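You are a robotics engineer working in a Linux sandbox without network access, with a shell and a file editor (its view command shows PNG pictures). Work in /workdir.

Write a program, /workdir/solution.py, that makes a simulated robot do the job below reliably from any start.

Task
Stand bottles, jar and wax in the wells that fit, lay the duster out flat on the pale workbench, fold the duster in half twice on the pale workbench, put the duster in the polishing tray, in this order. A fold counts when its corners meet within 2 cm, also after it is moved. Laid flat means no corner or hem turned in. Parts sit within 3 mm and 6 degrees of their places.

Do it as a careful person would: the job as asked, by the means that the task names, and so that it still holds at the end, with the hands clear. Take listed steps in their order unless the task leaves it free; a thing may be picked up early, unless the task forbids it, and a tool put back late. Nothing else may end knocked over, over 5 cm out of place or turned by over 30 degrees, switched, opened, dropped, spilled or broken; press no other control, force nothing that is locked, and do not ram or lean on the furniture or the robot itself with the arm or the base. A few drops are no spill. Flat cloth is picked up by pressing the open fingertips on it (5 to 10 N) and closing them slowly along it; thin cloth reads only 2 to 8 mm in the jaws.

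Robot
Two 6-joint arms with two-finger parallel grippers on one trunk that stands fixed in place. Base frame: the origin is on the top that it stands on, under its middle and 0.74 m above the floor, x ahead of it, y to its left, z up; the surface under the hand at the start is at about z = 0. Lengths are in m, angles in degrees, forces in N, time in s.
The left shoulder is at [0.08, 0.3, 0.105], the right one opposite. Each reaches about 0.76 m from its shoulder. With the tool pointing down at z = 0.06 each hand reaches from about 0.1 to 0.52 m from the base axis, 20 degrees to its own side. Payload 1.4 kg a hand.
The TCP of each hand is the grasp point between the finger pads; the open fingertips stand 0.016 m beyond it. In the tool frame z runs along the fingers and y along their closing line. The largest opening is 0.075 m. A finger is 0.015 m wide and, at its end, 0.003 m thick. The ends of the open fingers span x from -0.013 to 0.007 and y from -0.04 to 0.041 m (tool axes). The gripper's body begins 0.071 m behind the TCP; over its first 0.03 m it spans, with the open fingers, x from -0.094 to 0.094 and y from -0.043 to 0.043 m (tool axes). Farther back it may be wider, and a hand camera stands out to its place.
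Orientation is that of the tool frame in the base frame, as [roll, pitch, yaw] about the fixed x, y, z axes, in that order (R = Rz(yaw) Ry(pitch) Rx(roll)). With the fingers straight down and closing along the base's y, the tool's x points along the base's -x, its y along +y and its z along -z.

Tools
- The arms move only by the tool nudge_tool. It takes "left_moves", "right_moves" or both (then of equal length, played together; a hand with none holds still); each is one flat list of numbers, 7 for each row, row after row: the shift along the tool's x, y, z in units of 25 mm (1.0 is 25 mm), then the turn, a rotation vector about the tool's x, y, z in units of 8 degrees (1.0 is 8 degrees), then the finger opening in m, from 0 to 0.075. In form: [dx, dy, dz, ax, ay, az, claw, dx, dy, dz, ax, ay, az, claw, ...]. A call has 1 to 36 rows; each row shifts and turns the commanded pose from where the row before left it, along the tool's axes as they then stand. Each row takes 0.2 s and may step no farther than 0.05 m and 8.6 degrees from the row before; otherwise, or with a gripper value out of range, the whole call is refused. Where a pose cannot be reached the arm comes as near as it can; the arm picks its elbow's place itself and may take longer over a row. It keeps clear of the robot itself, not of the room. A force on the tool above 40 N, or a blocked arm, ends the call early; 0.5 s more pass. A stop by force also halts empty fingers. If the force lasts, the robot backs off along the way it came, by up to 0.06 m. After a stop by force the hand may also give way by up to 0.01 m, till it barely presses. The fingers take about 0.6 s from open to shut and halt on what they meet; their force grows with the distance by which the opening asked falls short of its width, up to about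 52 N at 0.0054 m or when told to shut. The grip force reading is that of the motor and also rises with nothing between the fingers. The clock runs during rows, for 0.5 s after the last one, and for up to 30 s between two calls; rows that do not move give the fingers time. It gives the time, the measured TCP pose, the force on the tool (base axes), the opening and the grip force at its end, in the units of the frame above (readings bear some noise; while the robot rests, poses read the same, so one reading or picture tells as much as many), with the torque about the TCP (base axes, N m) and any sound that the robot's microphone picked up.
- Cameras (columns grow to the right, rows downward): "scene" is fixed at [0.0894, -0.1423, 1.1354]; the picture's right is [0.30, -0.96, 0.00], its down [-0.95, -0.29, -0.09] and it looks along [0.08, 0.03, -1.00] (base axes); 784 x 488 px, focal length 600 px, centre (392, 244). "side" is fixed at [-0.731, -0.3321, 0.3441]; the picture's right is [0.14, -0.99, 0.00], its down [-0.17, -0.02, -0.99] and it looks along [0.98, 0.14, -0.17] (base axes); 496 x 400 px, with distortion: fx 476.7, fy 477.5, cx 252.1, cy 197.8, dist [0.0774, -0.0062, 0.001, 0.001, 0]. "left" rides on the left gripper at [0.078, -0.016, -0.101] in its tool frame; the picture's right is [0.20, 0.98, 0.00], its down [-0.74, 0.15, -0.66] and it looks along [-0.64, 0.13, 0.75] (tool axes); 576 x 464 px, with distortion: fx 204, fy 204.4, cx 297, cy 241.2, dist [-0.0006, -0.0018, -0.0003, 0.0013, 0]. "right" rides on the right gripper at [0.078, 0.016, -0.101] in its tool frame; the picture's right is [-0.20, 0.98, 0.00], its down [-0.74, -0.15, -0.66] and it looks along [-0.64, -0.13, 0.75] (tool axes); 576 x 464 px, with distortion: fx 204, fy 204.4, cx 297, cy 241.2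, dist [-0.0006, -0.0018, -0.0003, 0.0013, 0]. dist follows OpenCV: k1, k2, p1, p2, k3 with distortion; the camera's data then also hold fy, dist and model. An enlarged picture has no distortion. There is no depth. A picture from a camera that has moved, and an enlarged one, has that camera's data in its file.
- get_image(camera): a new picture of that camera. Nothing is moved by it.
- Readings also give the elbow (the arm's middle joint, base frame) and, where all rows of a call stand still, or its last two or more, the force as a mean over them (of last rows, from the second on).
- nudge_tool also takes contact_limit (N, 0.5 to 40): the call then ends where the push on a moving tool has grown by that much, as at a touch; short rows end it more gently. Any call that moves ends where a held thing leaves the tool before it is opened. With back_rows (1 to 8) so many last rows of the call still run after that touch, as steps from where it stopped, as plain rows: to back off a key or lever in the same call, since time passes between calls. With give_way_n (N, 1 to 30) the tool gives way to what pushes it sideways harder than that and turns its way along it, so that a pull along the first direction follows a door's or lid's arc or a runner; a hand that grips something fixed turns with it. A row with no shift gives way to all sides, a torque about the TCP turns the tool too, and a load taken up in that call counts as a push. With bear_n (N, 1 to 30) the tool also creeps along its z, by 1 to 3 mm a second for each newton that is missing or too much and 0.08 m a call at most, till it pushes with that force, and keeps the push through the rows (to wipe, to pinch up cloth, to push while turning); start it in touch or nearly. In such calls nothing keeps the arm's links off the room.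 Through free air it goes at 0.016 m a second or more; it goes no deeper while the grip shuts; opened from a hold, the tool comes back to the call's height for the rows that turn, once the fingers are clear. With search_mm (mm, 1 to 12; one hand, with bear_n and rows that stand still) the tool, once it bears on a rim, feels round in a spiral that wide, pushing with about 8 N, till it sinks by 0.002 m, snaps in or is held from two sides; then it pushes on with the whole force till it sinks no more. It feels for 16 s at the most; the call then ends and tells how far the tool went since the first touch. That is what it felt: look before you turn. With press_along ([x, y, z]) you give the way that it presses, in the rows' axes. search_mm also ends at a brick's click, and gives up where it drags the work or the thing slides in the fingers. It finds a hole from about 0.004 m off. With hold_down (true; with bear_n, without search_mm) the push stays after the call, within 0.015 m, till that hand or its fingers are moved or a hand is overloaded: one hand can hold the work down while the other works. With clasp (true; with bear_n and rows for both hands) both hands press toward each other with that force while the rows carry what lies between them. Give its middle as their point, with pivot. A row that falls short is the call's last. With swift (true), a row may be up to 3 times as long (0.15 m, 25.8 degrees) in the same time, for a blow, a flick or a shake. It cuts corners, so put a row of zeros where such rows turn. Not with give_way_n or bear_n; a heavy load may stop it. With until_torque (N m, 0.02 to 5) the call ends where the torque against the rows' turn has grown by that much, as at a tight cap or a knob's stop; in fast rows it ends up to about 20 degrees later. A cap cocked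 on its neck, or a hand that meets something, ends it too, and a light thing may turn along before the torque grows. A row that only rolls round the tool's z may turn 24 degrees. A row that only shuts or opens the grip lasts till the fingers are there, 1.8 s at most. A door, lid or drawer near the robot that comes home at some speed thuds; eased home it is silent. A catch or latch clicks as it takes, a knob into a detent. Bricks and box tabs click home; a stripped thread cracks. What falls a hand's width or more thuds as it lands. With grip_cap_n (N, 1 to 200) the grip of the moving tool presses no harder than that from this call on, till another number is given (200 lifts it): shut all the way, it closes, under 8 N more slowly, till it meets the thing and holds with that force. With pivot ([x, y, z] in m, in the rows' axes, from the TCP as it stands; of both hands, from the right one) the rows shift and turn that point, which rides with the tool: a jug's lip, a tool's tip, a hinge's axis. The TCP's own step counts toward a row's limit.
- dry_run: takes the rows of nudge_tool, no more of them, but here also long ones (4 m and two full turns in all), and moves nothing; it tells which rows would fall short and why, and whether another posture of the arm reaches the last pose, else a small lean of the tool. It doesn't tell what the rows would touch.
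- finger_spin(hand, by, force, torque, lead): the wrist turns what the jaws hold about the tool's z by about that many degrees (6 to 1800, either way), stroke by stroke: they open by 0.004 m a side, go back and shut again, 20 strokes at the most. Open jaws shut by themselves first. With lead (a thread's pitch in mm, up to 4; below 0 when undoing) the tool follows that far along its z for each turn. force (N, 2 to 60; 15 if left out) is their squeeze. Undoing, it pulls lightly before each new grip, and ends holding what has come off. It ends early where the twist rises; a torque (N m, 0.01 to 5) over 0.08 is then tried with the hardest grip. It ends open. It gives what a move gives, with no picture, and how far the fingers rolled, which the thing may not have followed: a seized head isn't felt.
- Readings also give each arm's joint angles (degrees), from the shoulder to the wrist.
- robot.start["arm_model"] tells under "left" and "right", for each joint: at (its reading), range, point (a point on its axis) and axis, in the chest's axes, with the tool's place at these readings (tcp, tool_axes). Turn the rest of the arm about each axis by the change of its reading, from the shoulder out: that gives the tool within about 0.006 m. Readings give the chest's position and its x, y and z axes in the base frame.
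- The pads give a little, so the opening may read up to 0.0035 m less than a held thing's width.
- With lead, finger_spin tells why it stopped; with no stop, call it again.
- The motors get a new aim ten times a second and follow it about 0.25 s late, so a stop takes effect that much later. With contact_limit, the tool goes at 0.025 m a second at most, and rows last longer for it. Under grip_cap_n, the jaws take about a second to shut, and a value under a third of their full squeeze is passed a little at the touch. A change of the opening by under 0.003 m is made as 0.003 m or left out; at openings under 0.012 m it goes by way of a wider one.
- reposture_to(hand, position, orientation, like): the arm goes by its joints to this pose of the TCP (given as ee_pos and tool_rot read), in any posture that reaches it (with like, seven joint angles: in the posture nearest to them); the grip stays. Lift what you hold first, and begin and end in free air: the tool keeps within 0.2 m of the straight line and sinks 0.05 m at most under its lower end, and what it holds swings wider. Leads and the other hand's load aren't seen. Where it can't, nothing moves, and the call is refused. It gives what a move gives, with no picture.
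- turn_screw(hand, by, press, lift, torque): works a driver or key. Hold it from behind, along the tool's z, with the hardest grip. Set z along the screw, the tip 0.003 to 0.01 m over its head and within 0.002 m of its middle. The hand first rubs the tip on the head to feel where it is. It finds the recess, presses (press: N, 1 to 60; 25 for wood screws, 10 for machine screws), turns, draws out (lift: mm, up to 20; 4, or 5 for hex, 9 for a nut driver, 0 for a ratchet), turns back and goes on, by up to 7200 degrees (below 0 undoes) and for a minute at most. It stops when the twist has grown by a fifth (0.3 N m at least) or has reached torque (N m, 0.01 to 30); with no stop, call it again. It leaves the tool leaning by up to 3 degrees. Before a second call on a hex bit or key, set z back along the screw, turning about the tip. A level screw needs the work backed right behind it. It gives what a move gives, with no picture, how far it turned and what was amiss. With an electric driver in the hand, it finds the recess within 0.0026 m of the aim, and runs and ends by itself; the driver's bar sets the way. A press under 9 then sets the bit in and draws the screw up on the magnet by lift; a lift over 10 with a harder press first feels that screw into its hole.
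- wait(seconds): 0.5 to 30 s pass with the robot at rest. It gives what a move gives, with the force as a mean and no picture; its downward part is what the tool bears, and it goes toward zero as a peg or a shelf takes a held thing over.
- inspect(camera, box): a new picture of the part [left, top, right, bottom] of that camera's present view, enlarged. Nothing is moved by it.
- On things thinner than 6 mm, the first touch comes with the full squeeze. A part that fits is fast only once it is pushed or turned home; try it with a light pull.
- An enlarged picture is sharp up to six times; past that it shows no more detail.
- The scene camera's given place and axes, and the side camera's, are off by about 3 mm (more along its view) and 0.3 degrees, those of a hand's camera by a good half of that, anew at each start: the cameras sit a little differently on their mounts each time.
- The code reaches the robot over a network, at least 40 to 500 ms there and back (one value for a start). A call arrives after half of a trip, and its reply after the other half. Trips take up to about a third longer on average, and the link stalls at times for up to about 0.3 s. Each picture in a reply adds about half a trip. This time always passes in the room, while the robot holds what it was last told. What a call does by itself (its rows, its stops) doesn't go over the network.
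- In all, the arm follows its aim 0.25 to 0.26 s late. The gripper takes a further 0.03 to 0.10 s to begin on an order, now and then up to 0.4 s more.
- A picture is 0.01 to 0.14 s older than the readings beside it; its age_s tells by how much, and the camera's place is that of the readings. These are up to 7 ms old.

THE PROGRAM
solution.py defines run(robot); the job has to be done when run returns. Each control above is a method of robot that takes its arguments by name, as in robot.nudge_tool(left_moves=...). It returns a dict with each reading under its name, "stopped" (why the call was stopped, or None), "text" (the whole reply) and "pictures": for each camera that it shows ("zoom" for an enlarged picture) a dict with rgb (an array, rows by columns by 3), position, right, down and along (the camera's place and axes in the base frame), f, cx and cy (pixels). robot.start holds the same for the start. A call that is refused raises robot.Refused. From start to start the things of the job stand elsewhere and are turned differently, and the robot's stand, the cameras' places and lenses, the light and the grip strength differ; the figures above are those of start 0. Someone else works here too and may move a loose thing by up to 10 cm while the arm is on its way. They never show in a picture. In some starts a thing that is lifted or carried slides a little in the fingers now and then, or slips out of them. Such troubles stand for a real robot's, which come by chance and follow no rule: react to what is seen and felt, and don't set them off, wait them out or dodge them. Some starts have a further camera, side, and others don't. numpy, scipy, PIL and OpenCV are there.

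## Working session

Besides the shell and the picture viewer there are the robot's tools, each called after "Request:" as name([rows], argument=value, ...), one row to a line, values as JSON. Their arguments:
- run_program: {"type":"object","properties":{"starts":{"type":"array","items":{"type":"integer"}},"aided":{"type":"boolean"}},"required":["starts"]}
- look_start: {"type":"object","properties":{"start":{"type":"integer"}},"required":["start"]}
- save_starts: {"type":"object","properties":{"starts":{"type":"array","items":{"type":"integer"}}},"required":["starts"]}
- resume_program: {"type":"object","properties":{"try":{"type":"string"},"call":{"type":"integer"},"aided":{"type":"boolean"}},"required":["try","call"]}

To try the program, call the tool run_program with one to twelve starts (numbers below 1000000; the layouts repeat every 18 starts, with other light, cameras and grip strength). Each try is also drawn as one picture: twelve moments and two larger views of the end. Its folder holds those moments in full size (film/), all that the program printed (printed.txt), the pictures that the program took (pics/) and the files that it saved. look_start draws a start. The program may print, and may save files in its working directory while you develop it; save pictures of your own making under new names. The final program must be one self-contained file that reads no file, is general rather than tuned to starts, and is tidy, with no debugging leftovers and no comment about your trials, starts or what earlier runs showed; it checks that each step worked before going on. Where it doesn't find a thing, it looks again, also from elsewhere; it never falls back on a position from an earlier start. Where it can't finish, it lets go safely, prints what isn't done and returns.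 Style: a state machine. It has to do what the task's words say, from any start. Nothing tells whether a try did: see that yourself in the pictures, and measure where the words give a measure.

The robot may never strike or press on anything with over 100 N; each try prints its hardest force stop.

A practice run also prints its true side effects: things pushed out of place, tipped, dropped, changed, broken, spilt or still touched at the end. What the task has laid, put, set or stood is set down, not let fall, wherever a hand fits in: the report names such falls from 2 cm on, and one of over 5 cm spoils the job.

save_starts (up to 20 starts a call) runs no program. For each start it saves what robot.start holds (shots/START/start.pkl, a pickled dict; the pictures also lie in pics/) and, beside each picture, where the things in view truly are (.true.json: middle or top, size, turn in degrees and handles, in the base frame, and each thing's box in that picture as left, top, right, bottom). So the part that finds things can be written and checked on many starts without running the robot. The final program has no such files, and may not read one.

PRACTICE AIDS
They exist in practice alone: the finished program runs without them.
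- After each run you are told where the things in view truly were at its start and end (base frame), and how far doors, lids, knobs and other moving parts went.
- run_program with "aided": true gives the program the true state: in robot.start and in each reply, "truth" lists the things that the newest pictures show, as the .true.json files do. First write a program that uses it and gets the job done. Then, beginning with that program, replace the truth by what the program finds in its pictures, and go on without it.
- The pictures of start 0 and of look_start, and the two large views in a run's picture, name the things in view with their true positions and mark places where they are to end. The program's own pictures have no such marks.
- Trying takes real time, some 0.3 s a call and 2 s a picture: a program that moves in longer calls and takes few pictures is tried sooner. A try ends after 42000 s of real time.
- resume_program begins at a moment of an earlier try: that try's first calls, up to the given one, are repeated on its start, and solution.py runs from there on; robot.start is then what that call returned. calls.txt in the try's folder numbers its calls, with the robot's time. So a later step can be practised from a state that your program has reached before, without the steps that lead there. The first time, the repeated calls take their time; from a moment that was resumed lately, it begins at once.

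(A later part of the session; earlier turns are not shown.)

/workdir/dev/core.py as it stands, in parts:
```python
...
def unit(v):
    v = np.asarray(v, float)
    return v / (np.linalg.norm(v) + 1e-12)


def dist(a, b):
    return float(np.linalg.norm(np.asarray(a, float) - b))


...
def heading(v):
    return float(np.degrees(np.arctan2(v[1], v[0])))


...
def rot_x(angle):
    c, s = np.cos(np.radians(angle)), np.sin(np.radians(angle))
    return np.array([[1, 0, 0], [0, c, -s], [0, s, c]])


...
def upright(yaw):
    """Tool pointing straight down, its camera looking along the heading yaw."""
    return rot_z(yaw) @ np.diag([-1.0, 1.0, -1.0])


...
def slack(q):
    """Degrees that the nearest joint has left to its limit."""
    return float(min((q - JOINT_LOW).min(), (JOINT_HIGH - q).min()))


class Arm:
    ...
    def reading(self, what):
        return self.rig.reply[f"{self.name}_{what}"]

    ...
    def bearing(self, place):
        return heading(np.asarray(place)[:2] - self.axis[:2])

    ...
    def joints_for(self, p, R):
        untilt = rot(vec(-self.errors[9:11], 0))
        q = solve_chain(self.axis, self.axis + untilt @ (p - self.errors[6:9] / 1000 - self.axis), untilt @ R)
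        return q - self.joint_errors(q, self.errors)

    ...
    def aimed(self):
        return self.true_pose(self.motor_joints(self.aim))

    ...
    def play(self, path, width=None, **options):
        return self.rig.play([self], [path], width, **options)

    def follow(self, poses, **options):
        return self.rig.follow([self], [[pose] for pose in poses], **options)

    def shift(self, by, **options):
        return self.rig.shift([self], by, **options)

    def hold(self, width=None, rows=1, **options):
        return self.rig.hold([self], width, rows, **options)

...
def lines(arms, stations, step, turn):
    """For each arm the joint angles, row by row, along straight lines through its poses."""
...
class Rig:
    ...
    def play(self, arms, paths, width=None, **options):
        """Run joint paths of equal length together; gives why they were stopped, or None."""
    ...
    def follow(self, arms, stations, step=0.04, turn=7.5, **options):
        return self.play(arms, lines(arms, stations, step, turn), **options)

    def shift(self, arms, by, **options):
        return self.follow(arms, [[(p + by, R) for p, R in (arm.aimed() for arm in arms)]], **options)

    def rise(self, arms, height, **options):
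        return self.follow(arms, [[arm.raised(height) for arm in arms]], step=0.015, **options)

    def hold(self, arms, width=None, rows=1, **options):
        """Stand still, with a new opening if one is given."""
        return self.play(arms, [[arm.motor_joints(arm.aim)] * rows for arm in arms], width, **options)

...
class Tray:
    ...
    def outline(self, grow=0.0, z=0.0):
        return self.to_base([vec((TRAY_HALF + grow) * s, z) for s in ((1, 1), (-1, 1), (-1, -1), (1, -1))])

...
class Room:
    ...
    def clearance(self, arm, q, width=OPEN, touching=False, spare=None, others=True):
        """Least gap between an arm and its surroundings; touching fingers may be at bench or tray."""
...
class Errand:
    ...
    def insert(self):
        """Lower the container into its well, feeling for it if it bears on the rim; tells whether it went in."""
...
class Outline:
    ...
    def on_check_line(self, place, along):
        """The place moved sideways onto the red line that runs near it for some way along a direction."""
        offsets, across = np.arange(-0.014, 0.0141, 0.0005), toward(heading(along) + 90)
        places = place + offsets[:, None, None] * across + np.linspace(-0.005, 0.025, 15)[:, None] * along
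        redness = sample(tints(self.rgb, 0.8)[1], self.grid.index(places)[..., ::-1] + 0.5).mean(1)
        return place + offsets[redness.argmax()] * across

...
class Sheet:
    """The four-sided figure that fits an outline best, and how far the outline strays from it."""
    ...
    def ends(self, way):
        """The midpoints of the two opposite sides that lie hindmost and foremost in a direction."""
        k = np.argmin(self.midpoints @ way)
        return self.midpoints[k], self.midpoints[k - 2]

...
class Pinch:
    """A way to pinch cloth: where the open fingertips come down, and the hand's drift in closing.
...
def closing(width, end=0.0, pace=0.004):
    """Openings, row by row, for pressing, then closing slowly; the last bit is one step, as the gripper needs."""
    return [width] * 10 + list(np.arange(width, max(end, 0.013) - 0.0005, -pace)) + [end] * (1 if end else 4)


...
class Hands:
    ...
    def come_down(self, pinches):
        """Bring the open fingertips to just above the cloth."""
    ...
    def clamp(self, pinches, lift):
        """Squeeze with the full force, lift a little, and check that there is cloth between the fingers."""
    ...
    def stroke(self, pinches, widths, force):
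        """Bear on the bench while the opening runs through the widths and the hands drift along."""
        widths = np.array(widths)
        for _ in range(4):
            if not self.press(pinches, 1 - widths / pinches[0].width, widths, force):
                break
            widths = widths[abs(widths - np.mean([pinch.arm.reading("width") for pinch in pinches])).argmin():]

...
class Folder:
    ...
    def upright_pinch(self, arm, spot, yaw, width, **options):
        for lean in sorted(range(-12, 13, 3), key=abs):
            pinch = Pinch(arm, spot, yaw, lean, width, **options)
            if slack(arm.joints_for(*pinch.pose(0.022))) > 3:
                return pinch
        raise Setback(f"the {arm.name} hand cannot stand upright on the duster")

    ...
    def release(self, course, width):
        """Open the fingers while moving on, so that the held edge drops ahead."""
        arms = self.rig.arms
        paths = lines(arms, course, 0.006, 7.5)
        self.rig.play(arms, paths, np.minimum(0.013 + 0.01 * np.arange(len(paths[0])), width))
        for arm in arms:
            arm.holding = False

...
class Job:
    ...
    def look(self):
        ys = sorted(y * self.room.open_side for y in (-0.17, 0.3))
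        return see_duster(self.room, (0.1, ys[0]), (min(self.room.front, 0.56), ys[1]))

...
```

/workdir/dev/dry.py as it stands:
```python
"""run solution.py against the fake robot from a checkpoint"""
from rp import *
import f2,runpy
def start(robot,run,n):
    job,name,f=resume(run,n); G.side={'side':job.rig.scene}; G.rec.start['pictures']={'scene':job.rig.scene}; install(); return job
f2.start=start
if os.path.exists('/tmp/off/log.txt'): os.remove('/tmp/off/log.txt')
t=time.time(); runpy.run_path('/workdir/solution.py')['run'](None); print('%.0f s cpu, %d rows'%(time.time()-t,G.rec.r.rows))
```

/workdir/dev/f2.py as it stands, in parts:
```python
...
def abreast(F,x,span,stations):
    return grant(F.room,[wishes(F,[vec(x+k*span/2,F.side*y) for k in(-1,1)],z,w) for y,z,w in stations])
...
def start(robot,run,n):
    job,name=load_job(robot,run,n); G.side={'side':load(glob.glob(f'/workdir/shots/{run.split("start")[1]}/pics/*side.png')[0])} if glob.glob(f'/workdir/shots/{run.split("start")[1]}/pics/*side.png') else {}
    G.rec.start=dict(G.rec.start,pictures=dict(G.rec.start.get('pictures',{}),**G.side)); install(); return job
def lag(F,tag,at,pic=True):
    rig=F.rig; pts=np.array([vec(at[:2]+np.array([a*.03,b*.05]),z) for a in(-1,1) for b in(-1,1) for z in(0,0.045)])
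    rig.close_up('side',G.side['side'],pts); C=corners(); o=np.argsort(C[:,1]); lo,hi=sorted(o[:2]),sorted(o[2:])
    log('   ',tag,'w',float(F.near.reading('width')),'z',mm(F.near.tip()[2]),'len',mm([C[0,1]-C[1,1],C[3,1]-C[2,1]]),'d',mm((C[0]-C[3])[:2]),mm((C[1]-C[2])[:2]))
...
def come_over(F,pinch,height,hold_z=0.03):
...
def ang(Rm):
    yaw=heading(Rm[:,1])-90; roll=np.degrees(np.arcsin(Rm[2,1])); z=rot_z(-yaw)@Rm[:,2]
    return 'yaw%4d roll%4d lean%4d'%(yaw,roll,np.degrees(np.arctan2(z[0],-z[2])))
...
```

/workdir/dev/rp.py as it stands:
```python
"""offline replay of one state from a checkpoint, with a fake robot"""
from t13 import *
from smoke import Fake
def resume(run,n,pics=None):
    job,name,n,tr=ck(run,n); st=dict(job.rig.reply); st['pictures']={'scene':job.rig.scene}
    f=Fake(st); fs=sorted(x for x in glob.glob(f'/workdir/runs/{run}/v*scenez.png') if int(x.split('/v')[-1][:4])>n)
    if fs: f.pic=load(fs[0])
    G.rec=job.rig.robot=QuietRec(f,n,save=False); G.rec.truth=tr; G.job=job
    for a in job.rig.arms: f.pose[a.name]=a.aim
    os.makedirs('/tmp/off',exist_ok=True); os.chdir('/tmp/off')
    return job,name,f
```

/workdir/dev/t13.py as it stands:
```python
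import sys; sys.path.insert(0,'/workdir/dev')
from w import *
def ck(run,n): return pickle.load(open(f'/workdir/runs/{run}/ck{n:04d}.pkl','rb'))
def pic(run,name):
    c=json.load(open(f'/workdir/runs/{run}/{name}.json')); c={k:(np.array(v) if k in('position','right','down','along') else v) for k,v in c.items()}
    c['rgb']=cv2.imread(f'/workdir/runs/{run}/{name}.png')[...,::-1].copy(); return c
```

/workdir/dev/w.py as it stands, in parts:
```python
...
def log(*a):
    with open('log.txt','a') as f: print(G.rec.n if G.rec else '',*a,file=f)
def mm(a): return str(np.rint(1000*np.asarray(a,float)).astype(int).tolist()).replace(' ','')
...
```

View /workdir/view/m.png

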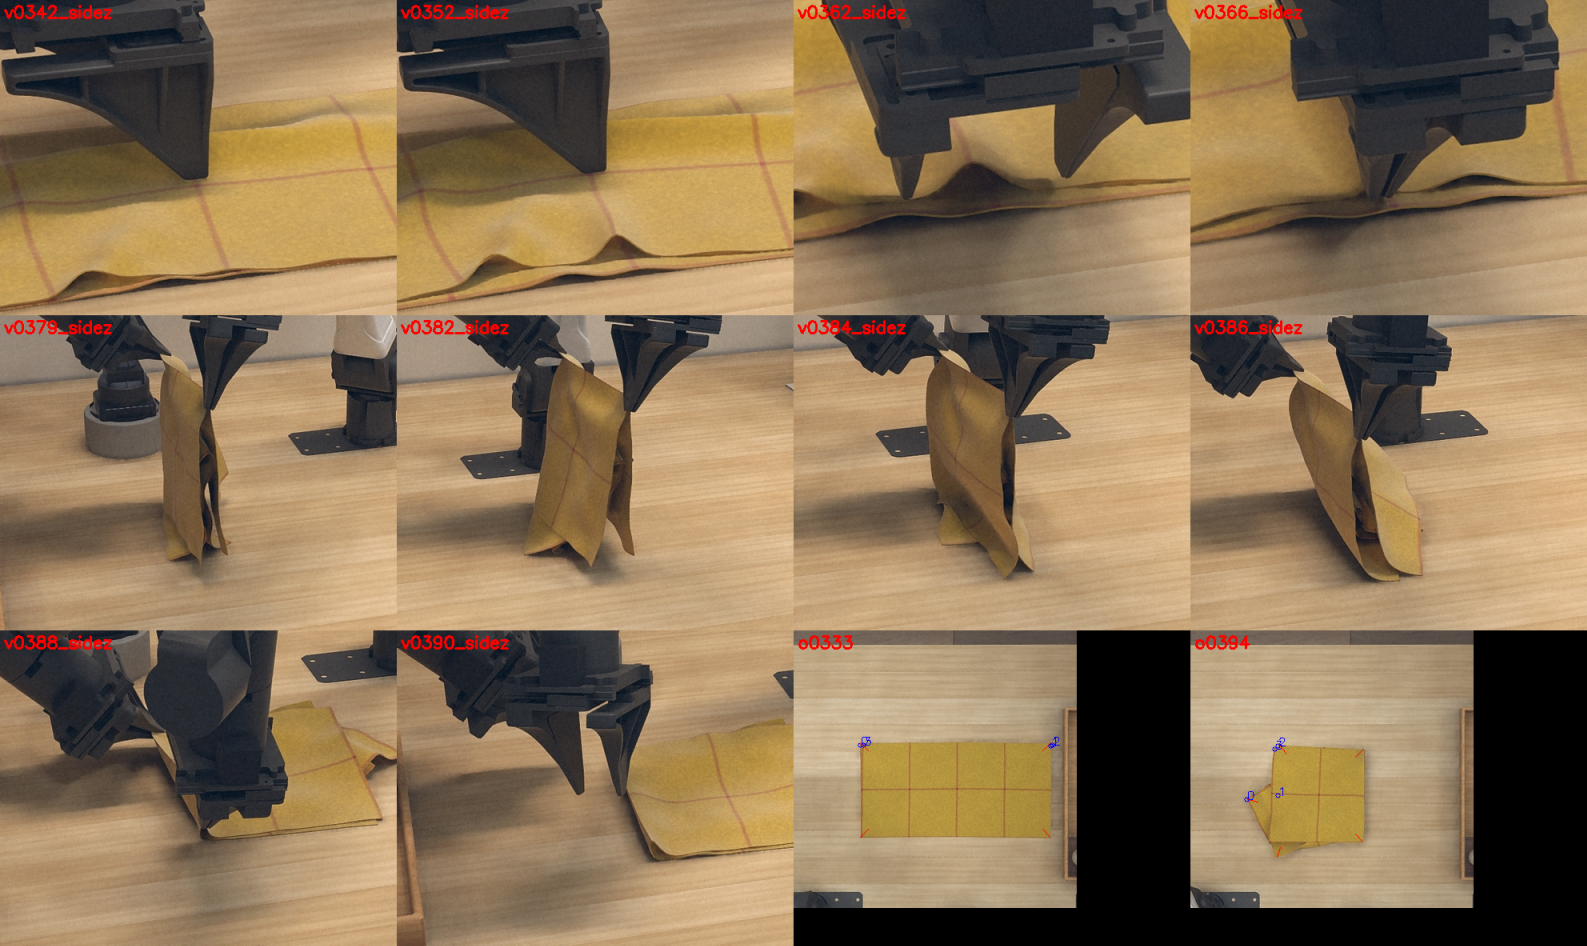

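```bash
cd /workdir
for r in 083 085 087 088 089 090 091 092 093 097; do echo "== $r"; grep -hE "hang|out |touch|laid|stroke|shut|ruck |raised|trial" runs/${r}_start9/log.txt 2>/dev/null | grep -v "==" | cut -c1-175 | sed -E "s/np.float64//g; s/\['\[[-0-9,]*\]', '\[[-0-9,]*\]'\]//" | head -24; done
```

```text
== 083
== 085
114    ! stopped in row 4 (left hand): the force on the tool changed by as much as was asked; the commanded pose now lies on the row's line, as far along as the tool got
116    ! the left tool went since the first touch: [0.0016, -0.0018, 0.0004]
209    ! left hand out of reach, approached as far as the arm can: row 14 (row 14: the arm can't take that pose from this posture; short by 0.02 m and 4.0 degrees)
210    ! left hand out of reach, approached as far as the arm can: row 9 (row 9: joint 4 at its end (1 is at the shoulder); short by 0.017 m and 6.0 degrees)
211    ! left hand out of reach, approached as far as the arm can: row 1 (row 1: joint 4 at its end (1 is at the shoulder); short by 0.01 m and 3.0 degrees)
212    ! left hand out of reach, approached as far as the arm can: row 1 (row 1: joint 4 at its end (1 is at the shoulder); short by 0.015 m and 4.0 degrees)
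213    ! left hand out of reach, approached as far as the arm can: row 1 (row 1: joint 4 at its end (1 is at the shoulder); short by 0.014 m and 4.0 degrees)
214    ! left hand out of reach, approached as far as the arm can: row 1 (row 1: joint 4 at its end (1 is at the shoulder); short by 0.041 m and 4.0 degrees)
215    ! left hand out of reach, approached as far as the arm can: row 1 (row 1: joint 4 at its end (1 is at the shoulder); short by 0.033 m and 6.0 degrees)
216    ! left hand out of reach, approached as far as the arm can: row 3 (row 3: joint 4 at its end (1 is at the shoulder); short by 0.027 m and 5.0 degrees)
347   ruck [0.0035, 0.0198]  [[395,159,1],[396,-106,1],[399,-109,4],[394,154,6]] [265, 268, 7, 5, 260, 263]
366   ruck [0.0035, 0.0026]  [[382,141,1],[369,-107,1],[370,-111,3],[380,137,5]] [248, 252, 5, 4, 244, 248]
369   laid [0.0035, 0.0026]  [[370,153,4],[379,141,5],[386,134,1],[369,152,6]] [15, 25, 2, 10, 14, 25]
538   ruck [0.0029, 0.0198]  [[399,-105,4],[393,-118,6],[398,158,1],[397,153,4]] [14, 263, 258, 276, 271, 5]
555   ruck [0.0029, 0.0026]  [[381,-107,3],[370,-120,5],[380,145,1],[380,143,3]] [17, 252, 250, 265, 263, 2]
558   laid [0.0029, 0.0026]  [[393,131,1],[347,156,1],[372,156,1],[369,159,3]] [52, 32, 36, 25, 22, 4]
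602   XX Setback('the arms would meet') < poses < course < carry < hang < step < spread_duster
== 087
333 trial [361,30] (0.045, 0.04) 8 0.012
342     stroke w 0.0458 z 7 len [321,317] d [0,6] [-1,2]
346     stroke w 0.0403 z 7 len [277,271] d [0,8] [-2,2]
350     shut w 0.0032 z 7 len [258,234] d [-5,25] [-2,1]
367 trial [361,22] (0.045, 0.04) 14 0.012
377     stroke w 0.0432 z 5 len [285,301] d [9,-6] [1,10]
381     stroke w 0.0384 z 4 len [249,265] d [8,-6] [-1,10]
385     shut w 0.0102 z 3 len [235,249] d [8,-5] [-1,9]
402 trial [361,34] (0.045, 0.04) 4 0.012
412     stroke w 0.0461 z 7 len [218,239] d [1,7] [-2,28]
416     stroke w 0.0406 z 6 len [203,222] d [2,7] [-2,26]
420     shut w 0.0032 z 7 len [175,181] d [1,18] [-8,24]
437 trial [361,26] (0.032,) 8 0.008
447     stroke w 0.0307 z 3 len [181,183] d [-1,18] [-8,20]
451     shut w 0.0032 z 3 len [176,173] d [-1,23] [-14,20]
== 088
340     stroke w 0.0432 z 0 len [320,315] d [0,7] [-2,2]
345     stroke w 0.0179 z 0 len [258,248] d [-1,10] [-3,0]
347     raised w 0.0173 z 16 len [259,250] d [-1,10] [-2,1]
351     shut w 0.0106 z 18 len [261,251] d [-1,11] [-2,1]
== 089
339     stroke w 0.0432 z 1 len [321,315] d [0,7] [-2,1]
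344     stroke w 0.0208 z 0 len [261,254] d [1,9] [-3,2]
349     shut w 0.0029 z 17 len [265,259] d [1,8] [-2,2]
363     stroke w 0.0029 z 28 len [269,265] d [2,8] [-1,4]
368     shut w 0.0029 z 28 len [269,264] d [2,8] [-1,3]
370   hang [0.0029, 0.0022]  [[367,24,20],[346,18,25],[356,3,30],[365,31,32]] [22, 25, 14, 18, 24, 29]
372   out [0.0029, 0.0022]  [[367,250,15],[366,250,19],[381,241,26],[369,261,25]] [4, 19, 15, 18, 12, 23]
374   touch [0.0029, 0.0022]  [[377,212,1],[372,204,1],[382,192,1],[377,209,3]] [9, 20, 3, 15, 7, 17]
376   laid [0.0029, 0.0022]  [[389,156,1],[385,146,1],[394,137,1],[388,153,7]] [10, 19, 6, 12, 9, 18]
== 090
354   ruck [0.0032, 0.0198]  [[399,158,1],[400,-99,1],[403,-101,4],[399,142,6]] [257, 259, 16, 4, 241, 243]
384   ruck [0.0032, 0.0102]  [[383,160,1],[383,-104,1],[386,-107,2],[385,139,3]] [264, 267, 21, 4, 243, 246]
388   laid [0.0029, 0.0102]  [[373,163,5],[369,157,3],[378,144,1],[373,142,8]] [7, 20, 21, 15, 16, 8]
== 091
340     stroke w 0.0326 z 0 len [341,320] d [-4,13] [-9,-8]
345     stroke w 0.0211 z 0 len [301,260] d [-5,22] [-14,-19]
350   ruck [0.0022, 0.0198]  [[391,178,1],[388,-124,1],[402,-106,3],[396,156,3]] [302, 284, 22, 22, 280, 262]
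361     stroke w 0.0022 z 26 len [306,268] d [-6,22] [-17,-16]
366   ruck [0.0022, 0.0026]  [[367,176,1],[361,-132,1],[379,-116,3],[373,156,5]] [308, 292, 21, 24, 288, 272]
373   laid [0.0022, 0.0026]  [[368,183,1],[340,165,1],[382,158,1],[376,163,4]] [33, 28, 21, 42, 36, 8]
418     stroke w 0.0064 z 3 len [19,4] d [-8,20] [-42,5]
430     stroke w 0.0022 z 25 len [18,7] d [-5,19] [-40,8]
436   laid [0.0022, 0.0029]  [[399,-77,7],[391,-77,7],[415,-100,7],[405,-94,12]] [8, 28, 18, 33, 22, 12]
== 092
341     stroke w 0.0198 z 200 len [349,346] d [-1,6] [-1,3]
346     stroke w 0.0198 z 200 len [332,328] d [-2,6] [-1,2]
351   ruck [0.0198, 0.0026]  [[336,193,1],[340,-140,1],[340,-142,4],[337,187,6]] [333, 335, 7, 3, 327, 329]
361     stroke w 0.0208 z 0 len [291,278] d [-2,13] [-3,0]
366   ruck [0.0029, 0.0026]  [[357,176,1],[347,-118,1],[349,-119,3],[360,164,4]] [294, 295, 12, 3, 282, 283]
373   laid [0.0029, 0.0026]  [[366,180,1],[369,169,1],[374,162,1],[369,169,6]] [11, 19, 12, 8, 5, 9]
413     stroke w 0.0029 z 9 len [8,6] d [0,8] [-4,6]
426     stroke w 0.0029 z 26 len [3,3] d [0,6] [-5,6]
432   laid [0.0029, 0.0029]  [[414,-92,10],[413,-92,9],[418,-95,7],[413,-96,14]] [1, 5, 5, 6, 6, 8]
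== 093
== 097
341     Mstroke w 0.047 z 0 len [326,320] d [0,7] [-2,1]
345     Mraised w 0.0467 z 9 len [326,322] d [0,6] [-2,2]
351     Mshut w 0.0029 z 9 len [293,280] d [-3,14] [-3,1]
359     Cstroke w 0.0026 z 25 len [281,266] d [-3,16] [-6,1]
363     Craised w 0.0026 z 25 len [281,265] d [-3,16] [-6,0]
369     Cshut w 0.0026 z 25 len [284,270] d [-3,16] [-5,2]
371   hang [0.0026, 0.0026]  [[360,28,4],[362,27,36],[373,14,41],[376,33,29]] [32, 41, 30, 17, 16, 22]
373   out [0.0026, 0.0026]  [[357,264,1],[361,270,31],[371,253,35],[376,275,23]] [30, 38, 31, 20, 17, 25]
375   touch [0.0026, 0.0026]  [[365,251,1],[368,208,5],[376,186,1],[381,245,5]] [43, 65, 17, 23, 39, 59]
377   laid [0.0026, 0.0026]  [[370,197,1],[371,159,1],[380,147,1],[382,179,3]] [38, 50, 21, 15, 22, 32]
```

```bash
cd /workdir
cat > dev/f6.py <<'E'
from f2 import *
def ruck(F,p,ends,z,tag,pics=True):
    H,arm=F.hands,p.arm; L=(lambda t:lag(F,tag+t,p.spot)) if pics else (lambda t:0)
    F.come_over(p,0.017)
    for k,end in enumerate(ends):
        if k: arm.hold(OPEN,3)
        arm.follow([p.pose(0.0065)],step=0.008); H.stroke([p],closing(OPEN,end,0.005),8)
        arm.follow([p.pose(z+0.005)]*2,step=0.008)
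    L('stroked')
    for aside in(0.005,-0.01,0.005,0):
        ws=vec(np.arange(arm.width-0.004,0.0125,-0.005),0,0,0); arm.hold(ws,len(ws)); H.clamp([p],0.0)
        log('     ',tag,'w',float(arm.reading('width')))
        if arm.reading('width')<0.005 or not aside: break
        arm.hold(0.025,2); arm.shift(vec(0,aside,0))
    L('shut')
def twist(F,middle,goal,angle=180):
    for arm,way in itertools.product((F.far,F.near),(1,-1)):
        first=arm.bearing((middle+goal)/2)-way*angle/2
        def pose(t,z): R=upright(first+way*angle*t); return vec(middle+(goal-middle)*t,z)-R@FINGERTIP,R
        if all(slack(arm.joints_for(*pose(t,z)))>3 for t in(0,.5,1) for z in(0,0.05)): break
    log('twist',arm.name,way,int(first))
    p=Pinch(arm,middle,first,0,OPEN); F.hands.come_down([p])
    p0,R0=arm.aimed(); z=(p0+R0@FINGERTIP)[2]
    ts=vec([0]*8,np.linspace(0,1,27),1)
    arm.play([arm.joints_for(*pose(t,z)) for t in ts],bear_n=5,press_along=[0,0,1])
    F.rig.rise([arm],0.04)
def fold2(F,o,ends=(0.045,0.04),z=0.018,pk=peek,pics=True,dx=0.02):
    arms=F.rig.arms; closed,loose=Sheet(o).ends(vec(1,0)); v=unit(loose-closed)
    M=o.on_check_line(loose-0.018*v,-v); C=o.on_check_line(closed+0.02*v,v); log('M,C',mm(M),mm(C),'mid',mm(loose),mm(closed))
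    outer,inner=F.upright_pinch(F.near,M,heading(v),OPEN),F.upright_pinch(F.far,C,heading(v),OPEN)
    (x,y),span=(M+C)/2*[1,F.side],dist(M,C)+0.003
    rim=(F.room.tray.outline()[:,1]*F.side).max()
    lift=F.abreast(x,span,[(y,z,0) for z in(0.04,0.08,0.13,0.18)])
    out=[(y-0.06,0.2,0),(rim+0.02,0.205,0),(rim-0.08,0.205,0)]
    lay=[(rim+a,b,0) for a,b in((-0.075,0.168),(0,0.125),(0.06,0.085),(0.12,0.06),(0.19,0.055),(0.25,0.035),(0.28,0.015))]
    leave=[(rim+0.28+a,b,0.03) for a,b in((0.015,0.02),(0.045,0.022),(0.07,0.028),(0.075,0.07))]
    course=F.abreast(x+dx,span,out+lay+leave); log('   poses',[[ang(p[1]) for p in course[k]] for k in(2,5,9)])
    ruck(F,outer,ends,z,'M',pics); ruck(F,inner,ends,z,'C',False)
    F.hands.run(arms,lines(arms,lift+lift[3:]*2,0.02,7.5)); pk(F,'hang',vec(x,y*F.side),0.12,0.2)
    F.hands.run(arms,lines(arms,course[:3]+course[2:3]*3,0.025,7.5)); pk(F,'out',vec(x,(rim-0.05)*F.side),0.12,0.2)
    F.hands.run(arms,lines(arms,course[3:5],0.015,7.5)); pk(F,'touch',vec(x,rim*F.side),0.12,0.16)
    F.hands.run(arms,lines(arms,course[5:7],0.015,7.5)); pk(F,'rim',vec(x,(rim+0.05)*F.side),0.12,0.1)
    F.hands.run(arms,lines(arms,course[7:-4],0.015,7.5))
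    F.release(course[-4:],0.03)
E
cat > solution.py <<'E'
import sys; sys.path.insert(0,'/workdir/dev')
import f2
from f6 import *
def run(robot):
    job=f2.start(robot,'085_start9',330); F=job.folder
    fold2(F,job.look())
    s=Sheet(job.look()); twist(F,s.middle,vec(0.305,0.1*F.side))
    job.look()
E
dev/py dev/dry.py; cat /tmp/off/log.txt | cut -c1-260 | grep -E "poses|twist|XX|out|rim"
```

```text
10 s cpu, 463 rows
333    poses [['yaw  43 roll -45 lean -35', 'yaw   0 roll  16 lean  27'], ['yaw   0 roll -27 lean   0', 'yaw   0 roll  29 lean   0'], ['yaw   0 roll -28 lean   0', 'yaw  -1 roll  28 lean  -1']]
364   out [0.0019, 0.0019] ['[383,-253,205]', '[242,-253,205]'] [[374,205,1],[373,-152,1],[374,-155,4],[374,199,6]] [357, 360, 7, 4, 351, 354]
368   rim [0.0019, 0.0019] ['[383,-53,60]', '[242,-53,60]'] [[374,205,1],[373,-152,1],[374,-155,4],[374,199,6]] [357, 360, 7, 4, 351, 354]
375 twist left 1 -134
```

```bash
cd /workdir && cat > /tmp/a.py <<'E'
from rp import *
from f2 import ang
job,name,f=resume('085_start9',330); F=job.folder
for x,y,z in((0.383,-0.253,0.205),(0.383,-0.22,0.2),(0.363,-0.22,0.2),(0.383,-0.22,0.16),(0.383,-0.18,0.12)):
  print(x,y,z)
  for roll in range(-100,-29,10):
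    R=upright(0)@rot_x(roll); 
    for s in(1,-1):
      R=upright(0)@rot_x(s*roll)
      if R[1,2]<0: break
    q=F.near.joints_for(vec(x,y,z)-R@FINGERTIP,R); print('   ',roll,np.round(q),'slack %.0f'%slack(q),'clear %.3f'%F.room.clearance(F.near,q,0,touching=True,others=False))
E
dev/py /tmp/a.py | awk 'NR%9==1 || /slack [0-9]/ || NR<10'
```

```text
0.383 -0.253 0.205
    -100 [-47.  50.  81. -57.  42. -99.] slack 14 clear 0.107
    -90 [-46.  45.  79. -36.  43. -89.] slack 24 clear 0.112
    -80 [-47.  42.  71. -12.  43. -80.] slack 33 clear 0.114
    -70 [-47.  45.  57.  13.  40. -71.] slack 31 clear 0.112
    -60 [-48.  57.  25.  45.  36. -64.] slack -1 clear 0.101
    -50 [-49.  87. -42.  91.  30. -60.] slack -68 clear 0.063
    -40 [ -51.  117. -107.  136.   25.  -56.] slack -133 clear -0.069
    -30 [ -52.  -12. -176.  342.   18.  -54.] slack -259 clear -0.075
0.383 -0.22 0.2
    -100 [-44.  46.  90. -62.  45. -99.] slack 14 clear 0.102
    -90 [-44.  40.  88. -40.  46. -89.] slack 24 clear 0.115
    -80 [-44.  37.  81. -16.  45. -79.] slack 34 clear 0.118
    -70 [-45.  38.  69.   9.  42. -70.] slack 38 clear 0.117
    -60 [-46.  44.  49.  34.  38. -63.] slack 23 clear 0.112
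0.363 -0.22 0.2
    -100 [-46.  44.  95. -64.  43. -99.] slack 14 clear 0.103
    -90 [-45.  37.  93. -42.  44. -89.] slack 24 clear 0.118
    -80 [-46.  34.  86. -19.  44. -79.] slack 34 clear 0.120
    -70 [-46.  34.  75.   6.  41. -71.] slack 39 clear 0.119
    -60 [-47.  39.  57.  30.  36. -64.] slack 31 clear 0.116
0.383 -0.22 0.16
    -100 [-44.  52.  91. -69.  45. -99.] slack 14 clear 0.062
    -90 [-44.  44.  91. -47.  46. -89.] slack 24 clear 0.097
    -80 [-44.  40.  86. -24.  45. -79.] slack 34 clear 0.113
    -70 [-45.  39.  76.   0.  42. -70.] slack 38 clear 0.116
    -60 [-46.  43.  60.  24.  38. -63.] slack 34 clear 0.113
    -50 [-47.  54.  32.  51.  32. -58.] slack 6 clear 0.104
0.383 -0.18 0.12
    -100 [ -41.   54.   99.  -80.   48. -101.] slack 3 clear 0.020
    -90 [-40.  45. 101. -58.  50. -89.] slack 24 clear 0.072
    -80 [-41.  39.  98. -34.  49. -78.] slack 31 clear 0.086
    -70 [-41.  36.  90.  -9.  45. -68.] slack 35 clear 0.094
    -60 [-42.  37.  79.  13.  40. -60.] slack 40 clear 0.101
    -50 [-44.  42.  63.  34.  34. -55.] slack 37 clear 0.108
    -40 [-46.  51.  39.  57.  27. -51.] slack 13 clear 0.106
```

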